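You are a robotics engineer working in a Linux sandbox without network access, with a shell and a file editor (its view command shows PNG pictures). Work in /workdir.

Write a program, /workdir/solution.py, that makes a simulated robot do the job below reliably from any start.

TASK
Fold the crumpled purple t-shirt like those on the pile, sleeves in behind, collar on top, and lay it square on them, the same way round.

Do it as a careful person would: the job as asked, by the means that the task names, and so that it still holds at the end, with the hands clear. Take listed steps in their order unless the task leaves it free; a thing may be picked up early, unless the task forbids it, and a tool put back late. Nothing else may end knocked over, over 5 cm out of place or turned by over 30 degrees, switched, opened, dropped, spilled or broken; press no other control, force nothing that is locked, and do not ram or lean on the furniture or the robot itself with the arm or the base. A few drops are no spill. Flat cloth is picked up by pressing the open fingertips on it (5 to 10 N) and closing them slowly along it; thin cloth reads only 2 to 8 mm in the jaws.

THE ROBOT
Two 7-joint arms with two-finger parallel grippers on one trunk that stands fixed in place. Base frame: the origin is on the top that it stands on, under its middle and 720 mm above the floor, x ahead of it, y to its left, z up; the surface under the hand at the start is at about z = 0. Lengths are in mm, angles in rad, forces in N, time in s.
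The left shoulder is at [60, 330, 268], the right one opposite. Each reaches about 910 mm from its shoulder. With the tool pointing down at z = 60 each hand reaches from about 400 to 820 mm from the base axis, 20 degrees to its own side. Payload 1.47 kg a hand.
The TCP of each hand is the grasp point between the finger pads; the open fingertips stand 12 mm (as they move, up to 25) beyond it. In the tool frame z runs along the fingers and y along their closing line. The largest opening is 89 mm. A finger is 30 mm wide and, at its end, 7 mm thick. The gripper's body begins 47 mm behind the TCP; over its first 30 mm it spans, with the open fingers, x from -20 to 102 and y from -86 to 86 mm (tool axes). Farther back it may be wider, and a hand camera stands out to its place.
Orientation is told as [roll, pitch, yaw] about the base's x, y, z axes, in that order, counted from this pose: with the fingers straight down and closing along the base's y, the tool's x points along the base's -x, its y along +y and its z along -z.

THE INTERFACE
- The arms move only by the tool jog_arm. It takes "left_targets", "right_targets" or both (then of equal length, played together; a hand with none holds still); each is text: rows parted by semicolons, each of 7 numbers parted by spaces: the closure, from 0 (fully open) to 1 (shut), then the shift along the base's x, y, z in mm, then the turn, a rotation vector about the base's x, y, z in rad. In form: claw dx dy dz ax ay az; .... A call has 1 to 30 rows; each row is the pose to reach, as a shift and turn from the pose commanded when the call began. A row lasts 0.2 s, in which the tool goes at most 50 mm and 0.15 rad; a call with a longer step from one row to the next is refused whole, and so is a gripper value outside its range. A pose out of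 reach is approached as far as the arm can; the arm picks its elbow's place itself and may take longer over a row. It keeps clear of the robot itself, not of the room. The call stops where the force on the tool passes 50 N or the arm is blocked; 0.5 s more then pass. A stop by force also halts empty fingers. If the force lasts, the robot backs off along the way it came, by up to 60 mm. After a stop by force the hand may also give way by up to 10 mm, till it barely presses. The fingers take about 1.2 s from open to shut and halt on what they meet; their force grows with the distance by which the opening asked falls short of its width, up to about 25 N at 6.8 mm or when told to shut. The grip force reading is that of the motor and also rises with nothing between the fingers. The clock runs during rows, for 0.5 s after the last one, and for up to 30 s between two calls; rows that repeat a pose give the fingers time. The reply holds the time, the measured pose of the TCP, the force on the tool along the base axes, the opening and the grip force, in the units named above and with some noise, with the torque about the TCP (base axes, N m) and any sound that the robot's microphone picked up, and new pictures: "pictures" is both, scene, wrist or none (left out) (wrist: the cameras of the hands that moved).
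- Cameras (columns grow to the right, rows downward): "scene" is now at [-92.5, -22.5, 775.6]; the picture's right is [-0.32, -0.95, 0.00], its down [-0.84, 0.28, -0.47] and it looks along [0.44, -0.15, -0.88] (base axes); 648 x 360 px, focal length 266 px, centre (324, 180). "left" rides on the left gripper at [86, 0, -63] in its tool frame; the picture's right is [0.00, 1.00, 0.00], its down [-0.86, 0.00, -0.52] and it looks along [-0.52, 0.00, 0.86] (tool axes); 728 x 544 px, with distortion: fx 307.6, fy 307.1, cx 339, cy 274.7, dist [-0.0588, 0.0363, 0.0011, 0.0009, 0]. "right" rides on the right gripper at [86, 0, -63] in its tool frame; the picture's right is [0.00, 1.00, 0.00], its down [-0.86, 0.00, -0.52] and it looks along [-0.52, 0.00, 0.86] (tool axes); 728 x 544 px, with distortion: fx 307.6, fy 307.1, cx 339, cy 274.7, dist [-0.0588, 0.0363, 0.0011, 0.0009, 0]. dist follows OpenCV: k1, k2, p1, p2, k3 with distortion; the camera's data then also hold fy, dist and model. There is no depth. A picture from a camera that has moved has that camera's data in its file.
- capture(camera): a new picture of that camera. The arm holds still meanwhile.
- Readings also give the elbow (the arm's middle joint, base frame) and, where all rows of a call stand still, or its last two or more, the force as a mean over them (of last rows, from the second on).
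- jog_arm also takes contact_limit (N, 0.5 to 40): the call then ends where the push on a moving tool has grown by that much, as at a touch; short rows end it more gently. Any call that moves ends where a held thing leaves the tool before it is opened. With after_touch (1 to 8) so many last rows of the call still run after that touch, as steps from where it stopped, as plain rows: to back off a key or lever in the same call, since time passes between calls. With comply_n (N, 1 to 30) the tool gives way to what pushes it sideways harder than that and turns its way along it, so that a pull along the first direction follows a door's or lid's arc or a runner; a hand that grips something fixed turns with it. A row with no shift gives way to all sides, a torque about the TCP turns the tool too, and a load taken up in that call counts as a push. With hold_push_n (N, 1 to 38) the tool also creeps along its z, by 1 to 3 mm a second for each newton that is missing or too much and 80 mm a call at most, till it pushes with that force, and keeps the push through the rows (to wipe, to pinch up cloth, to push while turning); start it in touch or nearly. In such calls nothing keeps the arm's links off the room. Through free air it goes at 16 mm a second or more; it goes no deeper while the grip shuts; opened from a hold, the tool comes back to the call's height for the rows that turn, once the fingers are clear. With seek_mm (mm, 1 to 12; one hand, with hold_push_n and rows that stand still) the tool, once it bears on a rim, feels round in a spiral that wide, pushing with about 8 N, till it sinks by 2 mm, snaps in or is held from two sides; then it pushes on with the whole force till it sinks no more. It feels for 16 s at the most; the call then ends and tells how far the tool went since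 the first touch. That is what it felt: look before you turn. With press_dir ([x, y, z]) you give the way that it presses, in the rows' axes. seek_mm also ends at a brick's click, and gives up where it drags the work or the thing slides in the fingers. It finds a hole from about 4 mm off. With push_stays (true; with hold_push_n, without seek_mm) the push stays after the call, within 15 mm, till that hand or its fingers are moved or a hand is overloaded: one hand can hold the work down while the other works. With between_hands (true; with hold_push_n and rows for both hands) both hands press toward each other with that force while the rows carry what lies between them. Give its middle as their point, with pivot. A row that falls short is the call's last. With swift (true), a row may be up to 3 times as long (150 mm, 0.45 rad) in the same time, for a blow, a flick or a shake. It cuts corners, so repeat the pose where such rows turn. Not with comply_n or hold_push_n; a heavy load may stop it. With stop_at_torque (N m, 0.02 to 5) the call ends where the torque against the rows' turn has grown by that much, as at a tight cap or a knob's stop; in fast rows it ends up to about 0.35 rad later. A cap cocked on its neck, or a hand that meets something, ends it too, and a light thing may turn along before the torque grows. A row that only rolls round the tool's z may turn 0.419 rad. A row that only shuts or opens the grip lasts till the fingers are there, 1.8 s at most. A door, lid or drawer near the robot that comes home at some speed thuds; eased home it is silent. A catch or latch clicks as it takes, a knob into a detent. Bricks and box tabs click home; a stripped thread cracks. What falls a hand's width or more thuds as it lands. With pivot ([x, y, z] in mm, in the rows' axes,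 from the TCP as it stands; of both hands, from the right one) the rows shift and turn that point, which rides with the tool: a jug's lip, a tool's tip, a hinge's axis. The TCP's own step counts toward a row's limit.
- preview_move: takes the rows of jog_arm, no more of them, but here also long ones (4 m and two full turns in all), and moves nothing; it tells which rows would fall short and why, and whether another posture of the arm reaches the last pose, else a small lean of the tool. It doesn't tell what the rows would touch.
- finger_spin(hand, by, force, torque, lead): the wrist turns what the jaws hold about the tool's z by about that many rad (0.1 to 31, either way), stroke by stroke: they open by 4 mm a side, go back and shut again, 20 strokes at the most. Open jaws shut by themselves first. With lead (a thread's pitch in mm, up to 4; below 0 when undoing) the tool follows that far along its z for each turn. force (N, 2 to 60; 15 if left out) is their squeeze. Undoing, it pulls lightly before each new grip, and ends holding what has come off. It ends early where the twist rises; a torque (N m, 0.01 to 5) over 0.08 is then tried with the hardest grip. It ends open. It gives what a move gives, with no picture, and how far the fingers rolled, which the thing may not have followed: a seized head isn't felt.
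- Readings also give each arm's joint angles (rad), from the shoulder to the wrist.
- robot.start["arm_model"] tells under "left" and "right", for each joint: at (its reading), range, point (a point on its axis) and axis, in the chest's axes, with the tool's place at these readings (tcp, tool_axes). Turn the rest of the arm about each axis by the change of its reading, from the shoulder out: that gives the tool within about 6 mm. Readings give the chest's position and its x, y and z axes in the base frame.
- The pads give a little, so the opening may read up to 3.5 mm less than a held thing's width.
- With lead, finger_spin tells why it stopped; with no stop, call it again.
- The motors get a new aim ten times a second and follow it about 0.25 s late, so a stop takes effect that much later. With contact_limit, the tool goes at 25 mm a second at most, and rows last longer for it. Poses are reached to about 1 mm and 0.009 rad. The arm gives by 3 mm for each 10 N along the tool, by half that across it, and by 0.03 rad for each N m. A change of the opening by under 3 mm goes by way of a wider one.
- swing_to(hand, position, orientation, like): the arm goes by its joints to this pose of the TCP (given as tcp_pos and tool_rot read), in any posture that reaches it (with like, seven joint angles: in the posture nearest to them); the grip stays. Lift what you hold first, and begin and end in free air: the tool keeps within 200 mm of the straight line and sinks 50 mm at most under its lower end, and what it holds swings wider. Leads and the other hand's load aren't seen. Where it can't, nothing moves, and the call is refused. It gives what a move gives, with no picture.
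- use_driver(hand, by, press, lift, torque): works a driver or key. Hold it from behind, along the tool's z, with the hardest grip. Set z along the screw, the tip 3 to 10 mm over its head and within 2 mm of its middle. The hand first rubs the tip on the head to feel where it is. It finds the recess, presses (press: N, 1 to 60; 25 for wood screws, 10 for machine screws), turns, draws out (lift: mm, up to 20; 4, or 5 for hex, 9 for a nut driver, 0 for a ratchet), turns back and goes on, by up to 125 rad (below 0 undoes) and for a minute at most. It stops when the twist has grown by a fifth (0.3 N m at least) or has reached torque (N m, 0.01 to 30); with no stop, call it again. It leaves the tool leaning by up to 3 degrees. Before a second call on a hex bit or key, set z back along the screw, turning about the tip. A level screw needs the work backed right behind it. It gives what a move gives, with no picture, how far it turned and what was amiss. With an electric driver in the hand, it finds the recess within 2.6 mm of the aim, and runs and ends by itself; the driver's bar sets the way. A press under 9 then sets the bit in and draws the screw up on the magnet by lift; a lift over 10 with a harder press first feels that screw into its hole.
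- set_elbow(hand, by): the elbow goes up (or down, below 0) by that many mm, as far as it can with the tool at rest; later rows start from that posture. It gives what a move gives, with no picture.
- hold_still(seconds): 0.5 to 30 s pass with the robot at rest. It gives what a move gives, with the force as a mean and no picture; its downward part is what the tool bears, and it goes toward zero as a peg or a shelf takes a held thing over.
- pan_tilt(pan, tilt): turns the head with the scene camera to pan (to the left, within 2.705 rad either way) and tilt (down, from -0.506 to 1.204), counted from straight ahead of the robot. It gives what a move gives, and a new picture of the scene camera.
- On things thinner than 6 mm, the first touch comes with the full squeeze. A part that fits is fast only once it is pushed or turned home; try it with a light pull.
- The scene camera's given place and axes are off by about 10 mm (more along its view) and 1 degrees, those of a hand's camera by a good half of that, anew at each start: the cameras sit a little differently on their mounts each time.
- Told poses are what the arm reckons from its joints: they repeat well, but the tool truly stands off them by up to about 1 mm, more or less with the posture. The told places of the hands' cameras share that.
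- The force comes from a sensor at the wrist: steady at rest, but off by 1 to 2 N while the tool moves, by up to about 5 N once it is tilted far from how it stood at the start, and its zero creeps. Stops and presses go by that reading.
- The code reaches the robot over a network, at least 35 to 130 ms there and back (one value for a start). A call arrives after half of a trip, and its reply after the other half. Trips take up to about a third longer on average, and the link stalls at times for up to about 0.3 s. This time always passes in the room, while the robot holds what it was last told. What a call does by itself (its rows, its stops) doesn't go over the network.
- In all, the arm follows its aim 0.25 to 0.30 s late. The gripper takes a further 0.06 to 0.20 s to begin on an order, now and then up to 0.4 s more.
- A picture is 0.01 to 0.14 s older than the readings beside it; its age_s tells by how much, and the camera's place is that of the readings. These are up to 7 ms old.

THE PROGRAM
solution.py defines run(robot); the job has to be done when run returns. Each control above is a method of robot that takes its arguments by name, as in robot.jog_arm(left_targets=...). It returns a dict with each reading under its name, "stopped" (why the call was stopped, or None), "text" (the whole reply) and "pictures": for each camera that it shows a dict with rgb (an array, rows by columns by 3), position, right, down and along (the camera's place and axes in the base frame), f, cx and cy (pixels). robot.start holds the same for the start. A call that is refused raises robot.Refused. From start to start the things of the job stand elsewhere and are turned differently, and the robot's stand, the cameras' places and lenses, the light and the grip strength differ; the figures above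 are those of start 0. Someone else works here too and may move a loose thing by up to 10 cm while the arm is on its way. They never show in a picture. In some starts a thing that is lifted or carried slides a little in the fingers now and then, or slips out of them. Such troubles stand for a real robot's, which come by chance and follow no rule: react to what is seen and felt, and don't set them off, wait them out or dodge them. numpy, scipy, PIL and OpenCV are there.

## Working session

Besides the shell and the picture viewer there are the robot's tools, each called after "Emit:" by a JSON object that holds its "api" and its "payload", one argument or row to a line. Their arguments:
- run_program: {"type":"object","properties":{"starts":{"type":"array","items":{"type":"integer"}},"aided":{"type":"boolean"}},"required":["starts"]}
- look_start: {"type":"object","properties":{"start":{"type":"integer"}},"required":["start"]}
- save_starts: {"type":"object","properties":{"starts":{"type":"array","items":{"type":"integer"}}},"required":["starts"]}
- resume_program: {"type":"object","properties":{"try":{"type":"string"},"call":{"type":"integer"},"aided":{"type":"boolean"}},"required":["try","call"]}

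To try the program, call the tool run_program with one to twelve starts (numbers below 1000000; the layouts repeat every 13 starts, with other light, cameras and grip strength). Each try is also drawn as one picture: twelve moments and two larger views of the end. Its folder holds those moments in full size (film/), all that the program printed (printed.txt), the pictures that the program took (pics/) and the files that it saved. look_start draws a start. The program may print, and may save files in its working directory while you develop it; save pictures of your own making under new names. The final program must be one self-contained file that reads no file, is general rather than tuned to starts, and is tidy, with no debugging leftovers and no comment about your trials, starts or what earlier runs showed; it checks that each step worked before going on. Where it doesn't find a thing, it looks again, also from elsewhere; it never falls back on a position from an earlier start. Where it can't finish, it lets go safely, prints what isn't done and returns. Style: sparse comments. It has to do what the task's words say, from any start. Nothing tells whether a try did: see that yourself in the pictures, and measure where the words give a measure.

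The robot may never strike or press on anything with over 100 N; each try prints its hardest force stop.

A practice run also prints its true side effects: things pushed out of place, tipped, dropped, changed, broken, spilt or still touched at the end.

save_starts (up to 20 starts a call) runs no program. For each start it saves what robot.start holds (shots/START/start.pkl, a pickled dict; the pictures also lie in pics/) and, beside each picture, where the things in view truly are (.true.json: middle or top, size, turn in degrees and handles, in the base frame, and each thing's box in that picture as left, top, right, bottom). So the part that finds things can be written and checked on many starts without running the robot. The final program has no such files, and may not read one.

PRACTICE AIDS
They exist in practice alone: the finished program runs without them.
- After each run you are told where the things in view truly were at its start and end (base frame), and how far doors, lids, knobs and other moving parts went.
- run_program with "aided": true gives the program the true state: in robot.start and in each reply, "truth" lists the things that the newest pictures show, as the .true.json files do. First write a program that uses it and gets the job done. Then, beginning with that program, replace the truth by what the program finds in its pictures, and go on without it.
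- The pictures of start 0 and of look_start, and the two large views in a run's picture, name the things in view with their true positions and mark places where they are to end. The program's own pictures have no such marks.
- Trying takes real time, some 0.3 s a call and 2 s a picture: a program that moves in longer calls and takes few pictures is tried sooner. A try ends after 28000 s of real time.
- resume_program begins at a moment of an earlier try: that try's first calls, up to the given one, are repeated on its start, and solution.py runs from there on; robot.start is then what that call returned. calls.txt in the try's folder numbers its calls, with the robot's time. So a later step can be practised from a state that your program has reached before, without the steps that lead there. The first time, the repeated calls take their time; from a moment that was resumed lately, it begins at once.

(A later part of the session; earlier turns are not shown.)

```bash
cd /workdir; cat src/b_see.py
```

```text
RES, X0, Y0, NX, NY = 2.0, -200.0, -800.0, 600, 850
OTHER, PURPLE, GREEN, YELLOW, PALE, DARK = range(1, 7)
GRID = (np.dstack(np.meshgrid(np.arange(NX), np.arange(NY), indexing='ij')) * RES + [X0, Y0]).astype(np.float32)

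# The shirt's pattern: s runs across it, l toward the collar, from the middle of the neck points.
SHOULDER = [(0, -17), (30, -13), (56, 0), (148, -39)]
SLEEVE = [(148, -39), (267, -117), (212, -209)]
HALF_WIDTH, LENGTH, KEYCAP, LETTERS, WAIST = 174, 467, -143, -194, -244
PILE_HALF, PILE_TOP = np.array([106.0, 119]), 41


class Pose:
    """A shirt's place on the table, or an array of places."""

    def __init__(self, at, angle):
        self.at, self.angle = np.asarray(at, float), angle
        self.l = heading(angle)
        self.s = -perp(self.l)

    def __call__(self, s, l):
        return self.at + column(s) * self.s + column(l) * self.l

    def reversed(self):
        return Pose(self.at, self.angle + np.pi)

    def local(self, points):
        return (points - self.at) @ np.stack([self.s, self.l], 1)

    def shifted(self, s, l):
        return Pose(self(s, l), self.angle)


def project(pic, points):
    d = points - np.asarray(pic['position'], np.float32)
    x, y, z = (d @ np.asarray(pic[k], np.float32) for k in ('right', 'down', 'along'))
    x, y = x / np.maximum(z, 1), y / np.maximum(z, 1)
    k1, k2, p1, p2, _ = pic.get('dist', [0] * 5)
    r2 = np.minimum(x * x + y * y, 9)
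    q = 1 + k1 * r2 + k2 * r2 * r2
    u = pic['f'] * (x * q + 2 * p1 * x * y + p2 * (r2 + 2 * x * x)) + pic['cx']
    v = pic.get('fy', pic['f']) * (y * q + p1 * (r2 + 2 * y * y) + 2 * p2 * x * y) + pic['cy']
    return np.where(column(z > 1), np.stack([u, v], -1), -1e4).astype(np.float32)


def colours(pic):
    rgb = cv2.GaussianBlur(pic['rgb'], (0, 0), 0.8).astype(np.float32) + 6
    a, b = np.log(rgb[..., 0] / rgb[..., 1]), np.log(rgb[..., 2] / rgb[..., 1])
    out = np.full(a.shape, OTHER, np.uint8)
    out[rgb.max(2) < 75] = DARK
    out[rgb.min(2) > 130] = PALE
    out[(b < -0.2) & (a > -0.03) & (a < -0.4 * b) & (rgb[..., 0] > 140)] = YELLOW
    out[(a < -0.04) & (b < -0.02) & (a + b < -0.15) | (a < -0.14) & (b < 0.08)] = GREEN
    out[(a > 0.06) & (b > 0.18)] = PURPLE
    return out


def remounted(pic, error):
    """The picture with its camera turned (rad) and shifted (mm) along its own axes."""
    axes = np.array([pic['right'], pic['down'], pic['along']]).T
    right, down, along = (axes @ Rotation.from_rotvec(error[:3]).as_matrix()).T
    return dict(pic, right=right, down=down, along=along, position=pic['position'] + axes @ error[3:])


def features(pic):
    """Distinct spots of a picture: their rays in the camera's axes and their descriptors."""
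    spots, descriptors = cv2.SIFT_create(2000, contrastThreshold=0.01).detectAndCompute(
        cv2.cvtColor(pic['rgb'], cv2.COLOR_RGB2GRAY), None)
    lens = np.array([[pic['f'], 0, pic['cx']], [0, pic['fy'], pic['cy']], [0, 0, 1]])
    flat = cv2.undistortPoints(np.array([[spot.pt] for spot in spots]), lens, np.array(pic['dist'], float))
    return unit(join(flat[:, 0], 1)), descriptors


def misfit(pics, rays):
    """The angles by which the rays of matched spots in two pictures fail to meet."""
    u, v = (r @ [p['right'], p['down'], p['along']] for p, r in zip(pics, rays))
    base = np.subtract(pics[0]['position'], pics[1]['position'])
    return np.cross(u, v) @ base / (np.hypot(norm(np.cross(u, base)), norm(np.cross(v, base))) + 1e-6)


def mount_errors(shots):
    """How each hand camera really sits on its mount, from (hand, picture) pairs of a still scene."""
    found, pairs = [features(pic) for _, pic in shots], []
    for i, j in itertools.combinations(range(len(shots)), 2):
        matches = cv2.BFMatcher().knnMatch(found[i][1], found[j][1], k=2)
        m, n = np.array([(a.queryIdx, a.trainIdx) for a, b in matches if a.distance < 0.7 * b.distance],
                        int).reshape(-1, 2).T
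        rays = np.array([found[i][0][m], found[j][0][n]])
        rays = rays[:, (np.abs(misfit((shots[i][1], shots[j][1]), rays)) < 0.08) & (norm(rays[0] - rays[1]) > 0.05)]
        if rays.shape[1] > 10:
            pairs.append((i, j, rays[:, ::rays.shape[1] // 80 + 1]))
    usual = np.array([0.01, 0.01, 0.01, 4, 4, 10])

    def residuals(x, noise):
        pics = [remounted(pic, x.reshape(2, 6)[hand] * usual) for hand, pic in shots]
        r = np.concatenate([[0]] + [misfit((pics[i], pics[j]), rays) for i, j, rays in pairs]) / noise
        return np.r_[np.sign(r) * np.sqrt(np.log1p(r * r)), x]

    x = np.zeros(12)
    for noise in (0.012, 0.005, 0.002):
        x = least_squares(residuals, x, args=(noise,), max_nfev=15).x
    return x.reshape(2, 6) * usual


def morph(mask, operation, mm):
    size = 2 * int(mm / RES) + 1
    kernel = cv2.getStructuringElement(cv2.MORPH_ELLIPSE, (size, size))
    return cv2.morphologyEx(mask.astype(np.uint8), operation, kernel) > 0


def depth_in(mask):
    """Distance to the mask's edge, negative outside."""
    inside, outside = (cv2.distanceTransform(m.astype(np.uint8), cv2.DIST_L2, 5) for m in (mask, ~mask))
    return RES * (inside - outside)


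def pieces(mask, least):
    """Connected parts of at least that area, the largest first."""
    _, labels, stats, _ = cv2.connectedComponentsWithStats(mask.astype(np.uint8))
    return [labels == i for i in np.argsort(-stats[:, 4]) if i and stats[i, 4] * RES ** 2 > least]


def sample(field, points):
    i = np.clip(np.rint((points[..., 0] - X0) / RES).astype(int), 0, NX - 1)
    j = np.clip(np.rint((points[..., 1] - Y0) / RES).astype(int), 0, NY - 1)
    return field[i, j]


def hull_mask(points):
    mask = np.zeros((NX, NY), np.uint8)
    corners = np.rint((points - [X0, Y0]) / RES).astype(np.int32)[:, ::-1]
    return cv2.fillConvexPoly(mask, cv2.convexHull(np.ascontiguousarray(corners)), 1) > 0


def box(pose, half):
    return pose(half[0] * np.array([1, 1, -1, -1]), half[1] * np.array([1, -1, -1, 1]))


def patch(levels, widths):
    """Points (s, l) that cover a figure with these half widths at these rising values of l."""
    l = np.linspace(levels[0], levels[-1], 7)
    return np.outer(np.interp(l, levels, widths), np.linspace(-1, 1, 7)).reshape(-1, 1), np.repeat(l, 7)[:, None]


class View:
    """The colours of some pictures as seen from above, laid out on the level z; later ones fill gaps in the first."""

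    def __init__(self, pics, z):
        self.z, self.eyes = z, [np.asarray(pic['position']) for pic in pics]
        self.kind, self.blind = np.zeros((NX, NY), np.uint8), np.ones((NX, NY), bool)
        for pic in pics:
            uv = project(pic, np.dstack([GRID, np.full((NX, NY), z, np.float32)]))
            kind = cv2.remap(colours(pic), uv, None, cv2.INTER_NEAREST)
            seen = ~morph((kind == 0) | morph(kind == DARK, cv2.MORPH_OPEN, 6), cv2.MORPH_DILATE, 4)
            self.kind, self.blind = np.where(self.blind & seen, kind, self.kind), self.blind & ~seen
        self.cloth = morph(self.kind == PURPLE, cv2.MORPH_OPEN, 2)
        printed = morph((self.kind == YELLOW) | (self.kind == PALE), cv2.MORPH_CLOSE, 8)
        for part in pieces(self.cloth, 3000):
            self.cloth |= printed & hull_mask(GRID[part])
        self.cloth = morph(self.cloth, cv2.MORPH_CLOSE, 6)
        self.yellow = morph(morph(self.cloth & (self.kind == YELLOW), cv2.MORPH_OPEN, 2), cv2.MORPH_CLOSE, 30)
        self.white = self.cloth & (self.kind != PURPLE) & ~morph(self.yellow, cv2.MORPH_DILATE, 4)

    def single_out(self, pile, table):
        """Keeps only the shirt, and blanks what the pile covers and what lies beyond the table."""
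        foot = box(pile, PILE_HALF + 14)
        tops = [eye[:2] + (foot - eye[:2]) * (eye[2] - self.z) / (eye[2] - PILE_TOP) for eye in self.eyes]
        covered = hull_mask(np.vstack([foot, *tops]))
        parts = pieces(self.cloth & (depth_in(table) > -80), 6000)
        shirt = max(parts, key=lambda part: (part & ~covered).sum(), default=covered) & ~covered
        self.cloth = np.any([shirt & False] + pieces(shirt, 2000), 0)
        self.cuts = pieces(morph(self.cloth, cv2.MORPH_DILATE, 8) & self.blind & table & ~covered, 160)
        self.blind = self.blind | covered | ~(table | self.cloth)
        self.depth = depth_in(self.cloth)
        return self

    def field(self):
        return np.where(self.cloth, 1, np.where(self.blind, 0, -1)).astype(np.float32)

    def words(self):
        """The poses of the whole words on the cloth; the keycap lies toward the collar."""
        poses = []
        for part in pieces(morph(morph(self.white, cv2.MORPH_OPEN, 2), cv2.MORPH_CLOSE, 8), 2000):
            centre, size, angle = cv2.minAreaRect(GRID[part])
            for turn in range(4):
                pose = Pose(centre, np.radians(angle + 90 * turn))
                if (24 < size[turn % 2] < 62 and 80 < size[1 - turn % 2] < 160
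                        and sample(self.yellow, pose(*patch((32, 46), (28, 28)))).mean() > 0.5):
                    poses.append(pose)
        return poses

    def keycaps(self):
        """The poses of the whole keycaps on the cloth; their lettering lies away from the collar."""
        poses, white = [], GRID[self.white]
        for key in (GRID[part].mean(0) for part in pieces(self.yellow, 3500)):
            letters = white[np.abs(norm(white - key) - 70) < 30]
            if len(letters) > 50:
                poses.append(Pose(key, bearing(key - letters.mean(0))))
        return poses


def outline(*parts):
    """Points, outward normals and weights along the right half's polylines and their mirror images."""
    rows = []
    for line, weight in parts:
        for a, b in zip(np.array(line[:-1], float), np.array(line[1:], float)):
            n = int(norm(b - a) / 12) + 1
            rows += [[*(a + (b - a) * (i + 0.5) / n), *perp(unit(b - a)), weight] for i in range(n)]
    return np.vstack([rows, np.array(rows) * [-1, 1, -1, 1, 1]])


def match(field, shape, guess, span, turn, slack):
    """The pose near the guess at which the shape lies best on the edges of the field, and how well."""
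    pose, near_edge = guess, np.abs(depth_in(field > 0)) < 40
    for step, slack, span, turn in ((8.0, 10, span, turn), (2.0, slack, 10, 0.07)):
        soft = cv2.GaussianBlur(field, (0, 0), 0.6 * slack / RES + 0.5)
        shifts = np.arange(-span, span + 0.1, step)
        places = pose.at + np.stack(np.meshgrid(shifts, shifts), -1).reshape(-1, 1, 2)
        if span > 60:
            places = places[sample(near_edge, places[:, 0])]
        best = -9
        for angle in pose.angle + np.arange(-turn, turn + 1e-6, step / 150):
            inside, outside = (Pose((0, 0), angle)(*(shape[:, :2] + k * (slack + 2) * shape[:, 2:4]).T) for k in (-1, 1))
            score = (sample(soft, places + inside) - sample(soft, places + outside)) @ shape[:, 4] / shape[:, 4].sum() / 2
            if score.max() > best:
                best, found = score.max(), Pose(places[score.argmax(), 0], angle)
        pose = found
    return pose, best


def edge_line(points, half):
    """Slope, height and roughness of the line that bounds the points (s, l) from above, over s within half."""
    across = np.linspace(-half, half, 15)
    tops = np.array([points[np.abs(points[:, 0] - s) < 4, 1].max(initial=-999) for s in across])
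    slope = np.median((tops[7:] - tops[:8]) / half)
    height = np.median(tops - slope * across)
    return slope, height, np.sort(np.abs(tops - slope * across - height))[-3]


def find_pile(view):
    """The pile's pose and the quality of the fit: a rectangle about a keycap."""
    shape = outline(([(0, 109), (75, 106)], 1), ([(103, 80), (97, -85)], 1), ([(70, -111), (0, -114)], 1))
    fits = [match(view.field(), shape, key.shifted(0, 28), 24, 0.3, 5) for key in view.keycaps()]
    return max(fits, key=lambda fit: fit[1], default=(None, 0))


def astray(view, points):
    """The share of these points that are not seen on the cloth's outline; unseen ones count a third."""
    return np.where(sample(view.blind, points), 0.3, np.abs(sample(view.depth, points)) > 11).mean()


def covers(view, points):
    return ((sample(view.depth, points) > -4) | sample(view.blind, points)).all()


def match_anywhere(view, shape):
    points = GRID[view.cloth]
    guess = Pose((points.min(0) + points.max(0)) / 2, 0)
    return match(view.field(), shape, guess, np.ptp(points, axis=0).max() / 2, np.pi, 3)[0]


def find_shoulders(view):
    """The pose of a shirt whose shoulders and at least one sleeve lie open, or None."""
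    pose = match_anywhere(view, outline((SHOULDER, 2), (SLEEVE[:2], 1), (SLEEVE[1:], 0.5)))
    shoulders, sleeves = (pose(*outline((line, 1))[:, :2].T) for line in (SHOULDER, SLEEVE))
    if (astray(view, shoulders) < 0.19 and min(astray(view, sleeve) for sleeve in np.split(sleeves, 2)) < 0.25
            and covers(view, pose(*patch((-150, -75), (120, 120)))) and covers(view, pose([-56, 56], -5))):
        return pose
    return None


def find_hem(view):
    """The pose of a shirt whose lower half lies open, or None."""
    shape = outline(([(HALF_WIDTH, 200), (HALF_WIDTH, 0), (0, 0)], 1))
    pose = match_anywhere(view, shape)
    if astray(view, pose(*shape[:, :2].T)) < 0.13 and covers(view, pose(*patch((20, 270), (150, 150)))):
        return pose.shifted(0, LENGTH)
    return None


def find_face(view):
    """The pose of a shirt that lies face up and open about the waist, and the s of its two sides there, or None."""
    sides = outline(([(HALF_WIDTH, WAIST - LETTERS), (HALF_WIDTH, WAIST - LETTERS - 130)], 1))
    for word in view.words():
        fit, quality = match(view.field(), sides, word, 8, 0.14, 5)
        pose = Pose(word.at, fit.angle if quality > 0.5 else word.angle).shifted(0, -LETTERS)
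        s, l = pose.local(GRID[view.cloth]).T
        band = s[(np.abs(l - WAIST + 15) < 10) & (np.abs(s) < 240)]
        edges = np.array([band.min(initial=0), band.max(initial=0)])
        print('face', quality, edges, covers(view, pose(*patch((-360, -122), (130, 130)))))
        if (np.abs(edges) > HALF_WIDTH - 28).all() and covers(view, pose(*patch((-360, -122), (130, 130)))):
            return pose, np.clip(edges, -HALF_WIDTH, HALF_WIDTH)
    return None


def find_half(view):
    """The pose of a shirt that lies neatly folded in half, face up, and the l of its fold and of its top, or None."""
    points = GRID[view.cloth]
    for key in (key for key in view.keycaps() if sample(view.cloth, key.at)):
        for _ in range(2):
            slope, depth, rough = edge_line(key.reversed().local(points), 140)
            key = Pose(key.at, key.angle + np.arctan(slope))
        pose, fold = key.shifted(0, -KEYCAP), KEYCAP - depth
        s, l = pose.local(points).T
        top, band = l[np.abs(s) < 110].max(), s[np.abs(l - fold - 25) < 8]
        print('half', fold, top, rough, band.min(initial=0), band.max(initial=0), s.min(), s.max())
        if (rough < 9 and abs(top - fold - 2 * PILE_HALF[1]) < 24 and -20 < top < 20
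                and min(band.max(initial=0), -band.min(initial=0)) > HALF_WIDTH - 25):
            return pose, fold, top
    return None


def pinch_point(points, corner):
    return points[norm(points - corner) < 34].mean(0).astype(float)


def loose_ends(points):
    """Places to pinch on the outline, the thinnest and most outlying first."""
    middle, ends = points.mean(0), []
    hull = cv2.convexHull(points)[:, 0]
    for p in sorted(hull, key=lambda p: (norm(points - p) < 45).sum() * RES ** 2 / 25 - norm(p - middle)):
        if all(norm(p - q) > 70 for q in ends):
            ends.append(p)
    return [pinch_point(points, p) for p in ends]
```

```bash
cd /workdir; cat src/c_plan.py
```

```text
SHOULDER_PINCH, HEM_PINCH, WAIST_PINCH, SIDE_PINCH = (128, -54), (150, -448), (153, WAIST), 110
TRAIL = patch((-570, -420, -150, 0), (30, 90, 80, 15))
SPREAD = (np.array([[-1], [1]]) * [228, 189, 150, 140, 70, 0, 90]).reshape(-1, 1), np.tile(
    [-135, -223, -280, -350, -345, -300, -260], 2)[:, None]
FLANKS = np.repeat([-188, -145, 145, 188], 2)[:, None], np.tile([WAIST - 25, WAIST + 15], 4)[:, None]
FLAT = patch((-LENGTH, -230, -210, -117, -39, 0), (HALF_WIDTH, HALF_WIDTH, 212, 267, 148, 56))
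HALVED, SLEEVES = patch((-250, 0), (HALF_WIDTH, HALF_WIDTH)), patch((-205, -120, -50), (212, 262, HALF_WIDTH))
TURNS = np.array(list(itertools.product((1, -1), (np.pi / 2, -np.pi / 2), (np.pi / 2, -np.pi / 2))))
GRIPS = np.array([(way, *cameras) for way in (1, -1) for cameras in ((0, np.pi), (0, 0), (np.pi, np.pi))])
FLAT_GRIPS = np.array([(heap, *grip) for heap in (0, 90) for grip in GRIPS])
SIDE_GRIPS = np.array([(side, *grip) for side in (1, -1) for grip in GRIPS])


class Room:
    """Where cloth may lie: on the table, clear of the robot, the pile and whatever else is there."""

    def __init__(self, table, things, pile):
        self.inside, self.clear = depth_in(table), -depth_in(things)
        self.off_pile = -depth_in(hull_mask(box(pile, PILE_HALF)))

    def relief(self, points):
        return PILE_TOP * (sample(self.off_pile, points) < 25)

    def bare(self, points):
        return (sample(self.inside, points) > 5).all() and (sample(self.off_pile, points) > 18).all()

    def cost(self, firm, loose):
        """Firm points must lie flat and free; loose ones may droop over an edge or touch something."""
        costs = (excess(sample(self.inside, firm), 10, -35) + excess(sample(self.clear, firm), 30, -3)
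                 + excess(sample(self.off_pile, firm), 40, 3),
                 excess(sample(self.inside, loose), 10, -90) + excess(sample(self.clear, loose), 25, -30)
                 + np.clip((35 - sample(self.off_pile, loose)) / 60, 0, 1))
        return sum(c.max(0) + c.mean(0) for c in costs)

    def drop_risk(self, a, b):
        """Penalises carrying cloth beyond the table's edge, or against the robot's own pole."""
        way = np.linspace(*np.broadcast_arrays(a, b), 5)
        return (excess(sample(self.inside, way), 20, -120) + excess(norm(way), 130, 65)).max(0)


def awkward(a, b):
    """A rough measure of how hard it is to pinch these two points."""
    def cost(*points):
        reach = [norm(p - shoulder[:2]) for p, shoulder in zip(points, SHOULDERS)]
        return (sum(excess(r, 600, 790) + excess(r, 260, 170) for r in reach)
                + excess(unit(points[LEFT] - points[RIGHT])[..., 1], 0.3, -0.5))
    return np.minimum(cost(a, b), cost(b, a)) + sum(excess(p[..., 0], 160, 60) for p in (a, b))


def search(rng, ground, strain, choices, rough):
    """The least sum of ground(place) and strain(place, *choice), its place and its choice; rough guesses the strain."""
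    x = rng.uniform([80, -700, -np.pi], [800, 700, np.pi], (12000, 3))
    place = Pose(x[:, :2], x[:, 2])
    x = np.repeat(x[np.argsort(ground(place) + rough(place))[:400]], 3, 0)
    pick = rng.integers(len(choices), size=len(x))
    for scale in (45, 30, 20, 12, 6, 0):
        place = Pose(x[:, :2], x[:, 2])
        cost = ground(place) + strain(place, *choices[pick].T)
        best = np.repeat(np.argsort(cost)[:25], 14)
        fresh = np.arange(len(best)) % 14 > 0
        x = x[best] + column(fresh) * rng.normal(size=(len(best), 3)) * [scale, scale, scale / 250]
        pick = np.where(fresh & (rng.random(len(x)) < 0.2), rng.integers(len(choices), size=len(x)), pick[best])
    return cost.min(), Pose(x[0, :2], x[0, 2]), choices[pick[0]]


def viewpoint(points, z, height, avoid=None, hands=BOTH):
    """The hand and the states from which its camera sees these points best."""
    middle = (points.min(0) + points.max(0)) / 2
    camera, slant = (g.ravel() for g in np.meshgrid(np.arange(36) * np.pi / 18, (0, 0.2, 0.4, 0.6)))
    ahead, lean = heading(camera), 0.26 + slant
    back = height * np.tan(slant) + 86 * np.cos(lean) - 88 * np.sin(lean)
    level = z + height - 86 * np.sin(lean) - 88 * np.cos(lean)
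    cost = excess(np.abs((points - middle) @ ahead.T).max(0) / height, 0.3, 0.55) + slant
    if avoid is not None:
        cost = cost + 2 * (np.cos(camera - avoid) > -0.3)
    choices = []
    for h in hands:
        state = one(h, middle - column(back) * ahead, level, camera, column(lean) * ahead)
        total = cost + effort((h,), [state], pinch=False) + excess(norm(Arm(h, state[:, h]).extra_lean), 0, 0.15)
        total += norm(middle - SHOULDERS[h, :2]) / 2000
        choices.append((total.min(), h, state[total.argmin()]))
    return min(choices, key=lambda choice: choice[0])[1:]


def either(way, a, b, z, cameras, lean=(0, 0), ease=0):
    """States with the left hand at a and the right at b, or the reverse; ease turns them toward side by side."""
    middle, half = (a + b) / 2, column(way) * (a - b) / 2
    skew = axis_of(half, -half) - np.pi / 2
    half = column(norm(half)) * heading(np.pi / 2 + skew - ease * (skew - np.clip(skew, -0.6, 0.6)))
    return two(middle + half, middle - half, z, cameras, lean)


def bent(place, s, l, bend):
    """Points of a trail that bows sideways."""
    return place(s - 4 * bend * l / 570 * (1 + l / 570), l)


def trail_keys(hand, end, z, middle, place, camera, bend):
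    """One hand lifts the shirt by an end until it hangs free, and lays it down in a line."""
    def key(at, z):
        swung = wrap(bearing(at - SHOULDERS[hand, :2]) - bearing(end - SHOULDERS[hand, :2]))
        return one(hand, at, z, camera + swung)
    return ([key(end, z), key((end + middle) / 2, max(z, 200)), key(middle, 600)]
            + [key(bent(place, 0, l, bend), z) for l, z in ((-570, 600), (-560, 540), (-370, 355), (-185, 185), (0, 18))])


def lay_keys(ends, middle, span, length, relief, place, way, *cameras, heap=0):
    """Both hands lift the shirt by two spots until that length hangs free, let some heap up, and lay the rest flat."""
    centre, half = (ends[0] + ends[1]) / 2, (ends[0] - ends[1]) / 2
    top, slack = length + 85, min(span / norm(2 * half), 1)
    lift = [either(way, at + k * half, at - k * half, z, cameras, ease=ease) for at, k, z, ease in
            ((centre, 1, 0, 0), ((centre + middle) / 2, slack, 0.43 * top, 0.5), (middle, slack, top, 1))]
    across = np.where(place.s[..., 1] < 0, -span / 2, span / 2)
    length = length - heap
    first = relief(place(0, -length))
    last = np.max([relief(place(k * across, l)) for k in (-1, -0.5, 0, 0.5, 1) for l in (0, -50)], 0)
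    lay = ((-length - 15, top), (-length - 15, length + 25 + first), (25 - length, length - 40 + first),
           (-last, 18 + last))
    return lift + [two(place(across, l), place(-across, l), z, cameras) for l, z in lay]


def turned_over(place, way):
    """Whether lay_keys turns the shirt over, if the first of its ends is at +s with the cloth toward -l."""
    return (way > 0) == (place.s[..., 1] < 0)


def pinch_effort(place, spots, room):
    """The effort of pinching the two spots (s, l) of a shirt laid at each of these places."""
    a, b = (place(*spot)[..., None, :] for spot in spots)
    return np.minimum(effort(BOTH, [either(GRIPS[:, 0], a, b, 0, GRIPS.T[1:])], room.relief).min(-1), 4)


def mirrored(spot):
    return spot, (-spot[0], spot[1])


def side_keys(shirt, fold, z, target, side, way, *cameras):
    """Both hands lift the halved shirt along one side's crease; laid down to and fro, both sides end underneath."""
    def key(pose, s, z, ease=0):
        return either(way, pose(side * s, -48), pose(side * s, fold + 22), z, cameras, ease=ease)
    lay = ((45, 400), (45, 365), (-150, 165), (88, 16))
    return ([key(shirt, *k) for k in ((SIDE_PINCH, z), (90, z + 100), (0, PILE_TOP + 400, 1))]
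            + [key(target, s, PILE_TOP + height) for s, height in lay])


def push_keys(hand, pile, axis, distance):
    """The open fingers push the pile along one of its own axes."""
    way = column(np.sign(distance)) * (pile.s, pile.l)[axis]
    touch = pile.at - way * (PILE_HALF[axis] + 15)
    return [one(hand, touch + way * column(d), -6, bearing(-way)) for d in (-30, np.abs(distance))]


def push_cost(hand, pile, axis, distance):
    keys = push_keys(hand, pile, axis, distance)
    slant = sum(excess(np.abs(Arm(hand, key[..., hand, :]).axes[..., 2, 1]), 0.03, 0.14) for key in keys)
    return np.where(np.abs(distance) < 1, 0, effort((hand,), keys, pinch=False) + slant + 0.1)


def plan_dock(pile, table, things):
    """The pushes (axis, distance) that bring the pile where both hands can fold onto it; none if they can already."""
    def folding(at):
        target = Pose(at[:, None], pile.angle).shifted(0, PILE_HALF[1])
        return effort(BOTH, side_keys(target, WAIST, 0, target, *SIDE_GRIPS.T)[3:], pinch=False).min(-1)

    best = (folding(pile.at[None])[0] - 1.0, [])
    if best[0] < 0:
        return []
    inside, clear = depth_in(table), -depth_in(things)
    steps = np.arange(-450, 451, 30.0)
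    for order in ((0, 1), (1, 0)):
        shifts = np.array(list(itertools.product(steps, steps)))
        stops = [pile.shifted(*(shifts * k).T) for k in ((0, 0), np.eye(2)[order[0]], (1, 1))]
        s, l = patch(PILE_HALF[1] * np.array([-1, 1]), PILE_HALF[:1].repeat(2))
        swept = np.concatenate([Pose(a.at + t * (b.at - a.at), pile.angle)(s, l)
                                for a, b in zip(stops, stops[1:]) for t in (0.35, 0.7, 1)])
        cost = (excess(sample(inside, swept), 0, -20) + excess(sample(clear, swept), 35, 5)).max(0)
        cost += np.abs(shifts).sum(1) / 800
        keep = np.argsort(cost)[:150]
        cost, shifts, stops = cost[keep], shifts[keep], [Pose(stop.at[keep], pile.angle) for stop in stops]
        for axis, *legs in zip(order, stops, stops[1:]):
            for start, sign in zip(legs, (1, -1)):
                cost += np.min([push_cost(h, start, axis, sign * shifts[:, axis]) for h in BOTH], 0)
        cost += folding(stops[-1].at)
        if cost.min() < best[0]:
            best = (cost.min(), [(axis, shifts[cost.argmin(), axis]) for axis in order if shifts[cost.argmin(), axis]])
    print('dock', best)
    return best[1]
```

```bash
cd /workdir; cat src/d_job.py
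```

```text
ROUNDS, CLAW, HOVER, HARDEST = 8, 0.5, 170, 2.8


def raised(state, mm):
    return state + [0, 0, mm, 0, 0, 0]


class Job:
    def __init__(self, robot):
        self.body = Body(robot)
        self.errors = np.zeros((2, 6))
        self.seen = np.zeros((NX, NY), bool)
        self.pile = self.home = self.expected = None
        self.pushes, self.laid_by = [], []
        self.on_pile = self.trailed = False
        self.rng = np.random.default_rng(0)

    # Looking

    def picture(self, hand):
        pic = self.body.call('capture', camera=HANDS[hand])['pictures'][HANDS[hand]]
        return remounted(pic, self.errors[hand])

    def look(self, points, z, height, avoid=None, hands=BOTH):
        """A picture of these points from above, and the bearing of its camera."""
        hand, state = viewpoint(points, z, height, avoid, hands)
        self.body.travel(state)
        return self.picture(hand), state[hand, 3]

    def map_table(self, pics):
        for pic in pics:
            view = View([pic], 0)
            self.seen |= morph(view.kind == GREEN, cv2.MORPH_OPEN, 6) | view.cloth
        top = pieces(morph(self.seen, cv2.MORPH_CLOSE, 25), 1e5)
        if not top:
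            raise Failed('the table was not seen')
        self.table = hull_mask(GRID[top[0]])
        robot = np.any([norm(GRID - at) < r for at, r in zip((*SHOULDERS[:, :2], 0), (64, 64, 52))], 0)
        self.things = robot | (~top[0] & (depth_in(self.table) > 45))

    def scan(self):
        """Where the head camera sees purple cloth, the largest piece first."""
        self.body.travel(ASIDE)
        pics = [self.body.call('pan_tilt', pan=pan, tilt=1.0)['pictures']['scene'] for pan in (-0.6, 0.6)]
        self.map_table(pics)
        cloth = np.any([View([pic], 25).cloth for pic in pics], 0)
        return [GRID[part] for part in pieces(cloth & self.table, 4000)]

    def survey(self):
        """Calibrates the hand cameras, and finds the table, the pile and the shirt."""
        shots = [(h, self.body.robot.start['pictures'][HANDS[h]]) for h in BOTH]
        parts = self.scan()
        self.body.grip(BOTH, [CLAW])
        shots += [(h, self.picture(h)) for h in BOTH]
        middle = np.mean([part.mean(0) for part in parts[:2]] or [(400, 0)], 0)
        for h in BOTH:
            toward, avoid = middle - SHOULDERS[h, :2], None
            target = SHOULDERS[h, :2] + unit(toward) * np.clip(norm(toward), 380, 540)
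            for height in (500, 400):
                try:
                    pic, avoid = self.look(target + np.outer([1, -1], unit(toward) * 250), 0, height, avoid, (h,))
                    shots.append((h, pic))
                except Failed as trouble:
                    print(trouble)
        self.errors = mount_errors(shots)
        pics = [remounted(pic, self.errors[h]) for h, pic in shots]
        self.map_table(pics)
        pile, quality = max((find_pile(View([pic], 35)) for pic in pics), key=lambda fit: fit[1])
        self.locate_pile(([box(pile, PILE_HALF)] if quality > 0.5 else []) + parts)
        self.expected = self.off_pile(parts)

    def off_pile(self, parts):
        rests = [part[(np.abs(self.pile.local(part)) > PILE_HALF + 45).any(1)] for part in parts]
        return max(rests, key=len) if any(len(rest) > 500 for rest in rests) else None

    def locate_pile(self, places):
        for points in places:
            avoid = None
            for _ in range(3):
                pic, avoid = self.look(points, PILE_TOP, 330, avoid)
                pose, quality = find_pile(View([pic], 35))
                if quality > 0.5 and norm(pose.at - points.mean(0)) < 50:
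                    self.pile = pose
                    return
                if quality > 0.4:
                    points, avoid = box(pose, PILE_HALF), None
        raise Failed('the pile was not found')

    def find_shirt(self):
        """A view that shows the whole shirt and no other cloth."""
        free = self.table & ~morph(self.things, cv2.MORPH_DILATE, 12)
        for _ in range(3):
            if self.expected is None:
                self.expected = self.off_pile(self.scan())
            if self.expected is None:
                break
            pics, points = [], self.expected
            for height in (np.clip(0.9 * np.ptp(points, axis=0).max(), 340, 520), 420, 420):
                pics.append(self.look(points, 0, height)[0])
                if (View(pics[-1:], 35).kind == GREEN)[hull_mask(box(self.pile, PILE_HALF - 20))].mean() > 0.06:
                    self.locate_pile([box(self.pile, PILE_HALF)])
                view = View(pics, 6).single_out(self.pile, free)
                if not view.cuts:
                    break
                points = GRID[view.cuts[0]]
            self.expected = GRID[view.cloth] if view.cloth.any() else None
            if self.expected is not None:
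                return view
        raise Failed('the shirt was not found')

    # Handling

    def pinch(self, hands, state, view, claw=CLAW):
        above = raised(state, HOVER)
        if len(hands) == 2:
            above[:, :2] += np.outer(SIDES, unit(state[LEFT, :2] - state[RIGHT, :2])) * 35
        self.body.travel(above)
        bare = View([self.picture(hands[0])], view.z).kind == GREEN
        if (bare & (depth_in(view.cloth) > 16)).sum() * RES ** 2 > 2500:
            raise Failed('the shirt has moved')
        self.body.glide(hands, [raised(state, 85), raised(state, 35), raised(state, 5)], claw, step=45)
        self.body.grip(hands, [*np.linspace(claw, 1, 4)[1:], 1], hold_push_n=6)
        if min(self.body.read(h, 'finger_gap') for h in hands) < 1.2:
            raise Failed('a pinch came up empty')

    def release(self, hands):
        self.body.grip(hands, [0.65])
        state = self.body.state()
        above = raised(state, 60)
        above[:, 2] = np.maximum(above[:, 2], HOVER)
        self.body.glide(hands, [raised(state, 50), above], step=45)

    def room(self, things=False):
        return Room(self.table, self.things | things, self.pile)

    def plan_trail(self, hand, end, z, middle, cameras):
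        room, bends = self.room(), (0, -110, 110)

        def lying(place, bend):
            ends = [bent(place, 0, l, bend) for l in (0, -430, -520)]
            return (room.cost(np.array(ends), bent(place, *TRAIL, bend)) + np.abs(bend) / 300
                    + (awkward(ends[0], ends[1]) + awkward(ends[0], ends[2])) / 2)

        def ground(place):
            return norm(place.at - end) / 3000 + room.drop_risk(middle, place(0, -570))

        def strain(place, camera, penalty, bend):
            keys = trail_keys(hand, end, z, middle, place, camera, bend)
            return lying(place, bend) + penalty + effort((hand,), keys, room.relief, z < 75)

        choices = np.array([(*camera, bend) for camera in cameras for bend in bends])
        cost, place, (camera, _, bend) = search(self.rng, ground, strain, choices,
                                                lambda place: np.min([lying(place, b) for b in bends], 0))
        return cost, hand, trail_keys(hand, end, z, middle, place, camera, bend), bent(place, *TRAIL, bend)[:, 0]

    def lay_trail(self, hand, keys, footprint):
        self.expected, self.laid_by, self.trailed = footprint, [], True
        self.body.glide((hand,), keys[:-4], step=40, rest=3)
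        self.on_pile = False
        self.body.glide((hand,), keys[-4:])
        self.release((hand,))

    def trail(self, view, ends=None, z=0):
        """Lets the shirt hang out from one hand."""
        points, plans = GRID[view.cloth], []
        middle = points.mean(0).astype(float)
        ends = ends or loose_ends(points)[:5]
        if self.trailed:
            ends = sorted(self.rng.permutation(ends), key=self.was_held)
        for rank, end in enumerate(ends[:4]):
            turns = np.arange(8) * np.pi / 4
            cameras = np.stack([bearing(end - middle) + turns, 0.4 * np.abs(np.cos(turns))], 1)
            for h in BOTH:
                if norm(end - SHOULDERS[h, :2]) < 830:
                    cost, *plan = self.plan_trail(h, end, z, middle, cameras)
                    plans.append((cost + 0.5 * rank, *plan))
            if plans and min(plan[0] for plan in plans) < 1.5 + 0.5 * rank:
                break
        if not plans:
            raise Failed('the shirt is out of reach')
        _, hand, keys, place = min(plans, key=lambda plan: plan[0])
        self.pinch((hand,), keys[0], view)
        self.lay_trail(hand, keys[1:], place)
        return True

    def was_held(self, end):
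        return any(norm(end - other) < 60 for other in self.laid_by)

    def pull(self):
        along = unit(self.body.read(LEFT, 'tcp_pos') - self.body.read(RIGHT, 'tcp_pos'))
        return (self.body.read(RIGHT, 'wrist_force') - self.body.read(LEFT, 'wrist_force')) @ along / 2

    def plan_spread(self, ends, middle, widest):
        room = self.room()
        sheet = patch((-230, -135, 0), (185, 228, widest / 2))
        cases = [[(215 * k, -138), (12 * k, -298)] for k in (1, -1)] + [mirrored((150, -305))]

        def ground(place):
            return (room.cost(place(*SPREAD), place(*sheet)) + norm(place(0, -200) - middle) / 3000
                    + room.drop_risk(middle, place(0, -365)) + room.drop_risk(place(-200, -365), place(200, -365)))

        def rough(place):
            return (awkward(place(widest / 2, 0), place(-widest / 2, 0))
                    + np.mean([awkward(place(*a), place(*b)) for a, b in cases], 0))

        def strain(place, *choice):
            return (1.5 * effort(BOTH, lay_keys(ends, middle, widest, 350, room.relief, place, *choice), room.relief)
                    + np.mean([pinch_effort(place, spots, room) for spots in cases], 0))

        return search(self.rng, ground, strain, TURNS, rough)[1:]

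    def spread(self, view):
        """Lifts the shirt by two far ends, draws it taut and lays it down."""
        points, relief = GRID[view.cloth], self.room().relief
        middle = points.mean(0).astype(float)
        chords = [ends for ends in itertools.combinations(loose_ends(points), 2)
                  if norm(ends[0] - ends[1]) > 350 and not all(map(self.was_held, ends))]
        for ends in sorted(chords, key=lambda e: 30 * awkward(*e) - norm(e[0] - e[1]))[:2]:
            span = 0.97 * norm(ends[0] - ends[1])
            widest = max(span, min(span + 130, 545))
            place, choice = self.plan_spread(ends, middle, widest)
            keys = lay_keys(ends, middle, span, 350, relief, place, *choice)
            if effort(BOTH, keys, relief) < HARDEST:
                break
        else:
            return False
        self.pinch(BOTH, keys[0], view)
        self.expected = place(*patch((-350, 0), (150, 280)))[:, 0]
        self.body.glide(BOTH, keys[1:4], step=38, rest=4)
        slack = self.pull()
        while span < widest - 5 and self.pull() < slack + 0.7:
            span = min(span + 20, widest)
            keys = lay_keys(ends, middle, span, 350, relief, place, *choice)
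            self.body.glide(BOTH, keys[3:4], rest=2)
        self.body.glide(BOTH, keys[4:])
        self.release(BOTH)
        self.laid_by = keys[-1][:, :2]
        return True

    def lay(self, view, keys, footprint):
        self.pinch(BOTH, keys[0], view)
        self.expected, self.laid_by = footprint[:, 0], []
        self.body.glide(BOTH, keys[1:4], step=36, rest=4)
        self.body.glide(BOTH, keys[4:], step=30)
        self.release(BOTH)
        return True

    def plan_flat(self, shirt, spot, face_up):
        """Lifts the shirt by the spot and its mirror image at the shoulders or the hem; face_up is a likelihood."""
        room, (s, l) = self.room(), spot
        by_hem = l < WAIST
        ends = [shirt(*spot) for spot in mirrored(spot)][::-1 if by_hem else 1]
        length, middle = -l if by_hem else LENGTH + l, shirt(0, WAIST)

        def laid(place):
            return (place.reversed() if by_hem else place).shifted(0, -l)

        def lying(place, heap):
            across, along = FLAT
            along = np.minimum(along, -heap) if by_hem else np.maximum(along, heap - LENGTH)
            word = sample(room.off_pile, laid(place)(0, LETTERS))
            return (room.cost(laid(place)(*FLANKS), laid(place)(across, along)) + excess(word, 40, -40) + heap / 300
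                    + room.drop_risk(middle, place(0, heap - length)))

        def rough(place):
            return (np.minimum(lying(place, 0), lying(place, 90)) + awkward(place(s, 0), place(-s, 0))
                    + awkward(*(laid(place)(*p) for p in mirrored(WAIST_PINCH))))

        def keys(place, heap, *grip):
            return lay_keys(ends, middle, 2 * s, length, room.relief, place, *grip, heap=heap)

        def strain(place, heap, *grip):
            return (lying(place, heap) + 1.5 * effort(BOTH, keys(place, heap, *grip), room.relief)
                    + pinch_effort(laid(place), mirrored(WAIST_PINCH), room)
                    + 4 * np.where(turned_over(place, grip[0]), face_up, 1 - face_up))

        cost, place, choice = search(self.rng, lambda p: norm(laid(p)(0, WAIST) - middle) / 3000, strain, FLAT_GRIPS,
                                     rough)
        return cost, keys(place, *choice), laid(place)(*FLAT)

    def flatten(self, view):
        """Lays the shirt out flat, face up if it can, once its shoulders or its hem lie open."""
        plans, room = [], self.room()
        shoulders, hem = find_shoulders(view), find_hem(view)
        if shoulders:
            key = sample(view.kind == YELLOW, shoulders(*patch((KEYCAP - 25, KEYCAP + 35), (30, 30)))).mean()
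            plans.append(self.plan_flat(shoulders, SHOULDER_PINCH, float(key > 0.1)))
        if hem:
            word = sample(view.white, hem(*patch((LETTERS - 15, LETTERS + 15), (45, 45)))).mean()
            hidden = len(self.laid_by) and not (view.yellow & view.cloth).any()
            plans.append(self.plan_flat(hem, HEM_PINCH, 1 if word > 0.25 else 0.5 if hidden else 0))
        for _, keys, footprint in sorted(plans, key=lambda plan: plan[0]):
            if effort(BOTH, keys, room.relief) < HARDEST and room.bare(keys[0][:, :2]):
                return self.lay(view, keys, footprint)
        return False

    def dock(self, things=False):
        """The pushes that bring the pile within reach, where it then stands, and what it sweeps on its way."""
        pushes, stop, swept = plan_dock(self.pile, self.table, self.things | things), self.pile, False
        for axis, distance in pushes:
            start, stop = stop, stop.shifted(*np.eye(2)[axis] * distance)
            swept = swept | hull_mask(np.vstack([box(start, PILE_HALF + 10), box(stop, PILE_HALF + 10)]))
        return pushes, stop, swept

    def fold_half(self, view):
        """Lifts the shirt by both sides of its waist, and lays it down with its lower half behind the chest."""
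        found = find_face(view)
        if found is None:
            return False
        shirt, edges = found
        _, pile, swept = self.dock()
        room, target = self.room(swept), pile.shifted(0, PILE_HALF[1])
        ends, middle = shirt(edges + [21, -21], WAIST), shirt(0, WAIST)
        onto = effort(BOTH, side_keys(target, WAIST, 0, target, *SIDE_GRIPS.T)[3:], pinch=False)
        choices = np.array([(*a, *b) for a in GRIPS[:3, 1:] for b in SIDE_GRIPS[np.argsort(onto)[:3]]])

        def laid(place):
            return place.reversed().shifted(0, -WAIST)

        def ground(place):
            return (room.cost(laid(place)(*HALVED), laid(place)(*SLEEVES)) + norm(place.at - middle) / 3000
                    + room.drop_risk(middle, place(0, WAIST)))

        def keys(place, *cameras):
            way = np.where(turned_over(place, 1), -1, 1)
            return lay_keys(ends, middle, norm(ends[0] - ends[1]), -WAIST, room.relief, place, way, *cameras)

        def strain(place, *choice):
            return (1.5 * effort(BOTH, keys(place, *choice[:2]), room.relief)
                    + effort(BOTH, side_keys(laid(place), WAIST, 0, target, *choice[2:])[:4]))

        _, place, choice = search(self.rng, ground, strain, choices, lambda p: awkward(p(150, -60), p(-150, -60)))
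        if effort(BOTH, keys(place, *choice[:2]), room.relief) > HARDEST or not room.bare(ends):
            return False
        return self.lay(view, keys(place, *choice[:2]), laid(place)(*patch((-250, 0), (260, 260))))

    def push(self, axis, distance):
        hand = min(BOTH, key=lambda h: push_cost(h, self.pile, axis, distance))
        start, stop = push_keys(hand, self.pile, axis, distance)
        self.body.travel(raised(start, HOVER))
        self.body.grip((hand,), [0])
        self.body.glide((hand,), [raised(start, 60), start], step=45)
        self.body.glide((hand,), [stop], step=16)
        back = stop + 20 * join(heading(stop[:, 3]), [0, 0, 0, 0])
        self.body.glide((hand,), [back, raised(back, HOVER)], step=45)
        self.pile = self.pile.shifted(*np.eye(2)[axis] * distance)
        try:
            self.locate_pile([box(self.pile, PILE_HALF)])
        except Failed as trouble:
            print(trouble)

    def fold_sides(self, view):
        found = find_half(view)
        if found is None:
            return False
        self.locate_pile([box(self.pile, PILE_HALF)])
        for axis, distance in self.dock(view.cloth)[0]:
            self.home = self.home or self.pile
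            self.pushes.append(axis)
            self.push(axis, distance)
        return self.stack(view, *found, 0)

    def stack(self, view, shirt, fold, top, z):
        room, target = self.room(), self.pile.shifted(0, -(fold + top) / 2)
        costs = effort(BOTH, side_keys(shirt, fold, z, target, *SIDE_GRIPS.T), room.relief)
        print('side', costs)
        if costs.min() > HARDEST + 1:
            return False
        keys = side_keys(shirt, fold, z, target, *SIDE_GRIPS[costs.argmin()])
        self.pinch(BOTH, keys[0], view, 0.4)
        self.body.glide(BOTH, keys[1:4], step=34, rest=3)
        self.on_pile, self.expected, self.length = True, None, (fold, top)
        self.body.glide(BOTH, keys[4:], step=28)
        self.release(BOTH)
        return True

    def inspect(self):
        """Whether the shirt lies square on the pile; if not, it is laid again or taken off."""
        view = View([self.look(box(self.pile, PILE_HALF), PILE_TOP, 330)[0]], 50)
        view.cloth = max(pieces(view.cloth, 6000), key=lambda part: sample(part, box(self.pile, PILE_HALF / 2)).sum())
        local = self.pile.local(GRID[view.cloth])
        print('inspect', local.min(0), local.max(0), [(self.pile.local(k.at), wrap(k.angle - self.pile.angle)) for k in view.keycaps()])
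        return True

    def return_pile(self):
        for axis in self.pushes[::-1] * 2:
            distance = self.pile.local(self.home.at)[axis]
            if abs(distance) > 22:
                self.push(axis, distance - 6 * np.sign(distance))
        if self.home and norm(self.pile.at - self.home.at) > 45:
            raise Failed('the pile is not back in its place')
        self.pushes, self.home = [], None

    def recover(self):
        """Lays down whatever still hangs from a hand, and lifts the hands clear."""
        body, state = self.body, self.body.state()
        holding = [h for h in BOTH if body.claws[h] > 0.9 and body.read(h, 'finger_gap') > 1.5 and state[h, 2] > 100]
        if holding:
            hand = max(holding, key=lambda h: body.read(h, 'finger_gap'))
            try:
                if body.claws[1 - hand] > 0.9:
                    self.release((1 - hand,))
                body.travel(np.where(column(np.equal(BOTH, hand)), body.state(), ASIDE), detour=False)
                at, z, camera = state[hand, :2], *state[hand, 2:4]
                _, _, keys, place = self.plan_trail(hand, at, z, at, np.array([[camera, 0]]))
                return self.lay_trail(hand, keys[2:], place)
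            except Failed as trouble:
                print(trouble)
        state = body.state()
        busy = tuple(h for h in BOTH if body.claws[h] > 0.9 or state[h, 2] < 120)
        for h in busy:
            try:
                self.release((h,))
            except Failed as trouble:
                print(trouble)

    def work(self):
        """Each round takes the furthest step that the shirt's state allows and that hasn't kept failing."""
        self.survey()
        steps = ((self.fold_sides, 2), (self.fold_half, 2), (self.flatten, 3), (self.spread, 2), (self.trail, ROUNDS))
        tries = np.zeros(len(steps))
        for _ in range(ROUNDS):
            try:
                if not self.on_pile:
                    view = self.find_shirt()
                    for rank, (step, limit) in enumerate(steps):
                        tries[rank] += 1
                        if tries[rank] <= limit and step(view):
                            tries[:rank] = 0
                            break
                        tries[rank] -= 1
                if self.on_pile and self.inspect():
                    return
            except Failed as trouble:
                print(trouble)
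                self.recover()
        raise Failed('the shirt is not folded')


def run(robot):
    job = Job(robot)
    for stage in (job.work, job.return_pile, lambda: job.body.travel(ASIDE)):
        try:
            stage()
        except Failed as trouble:
            print(f'Not done: {trouble}')
```

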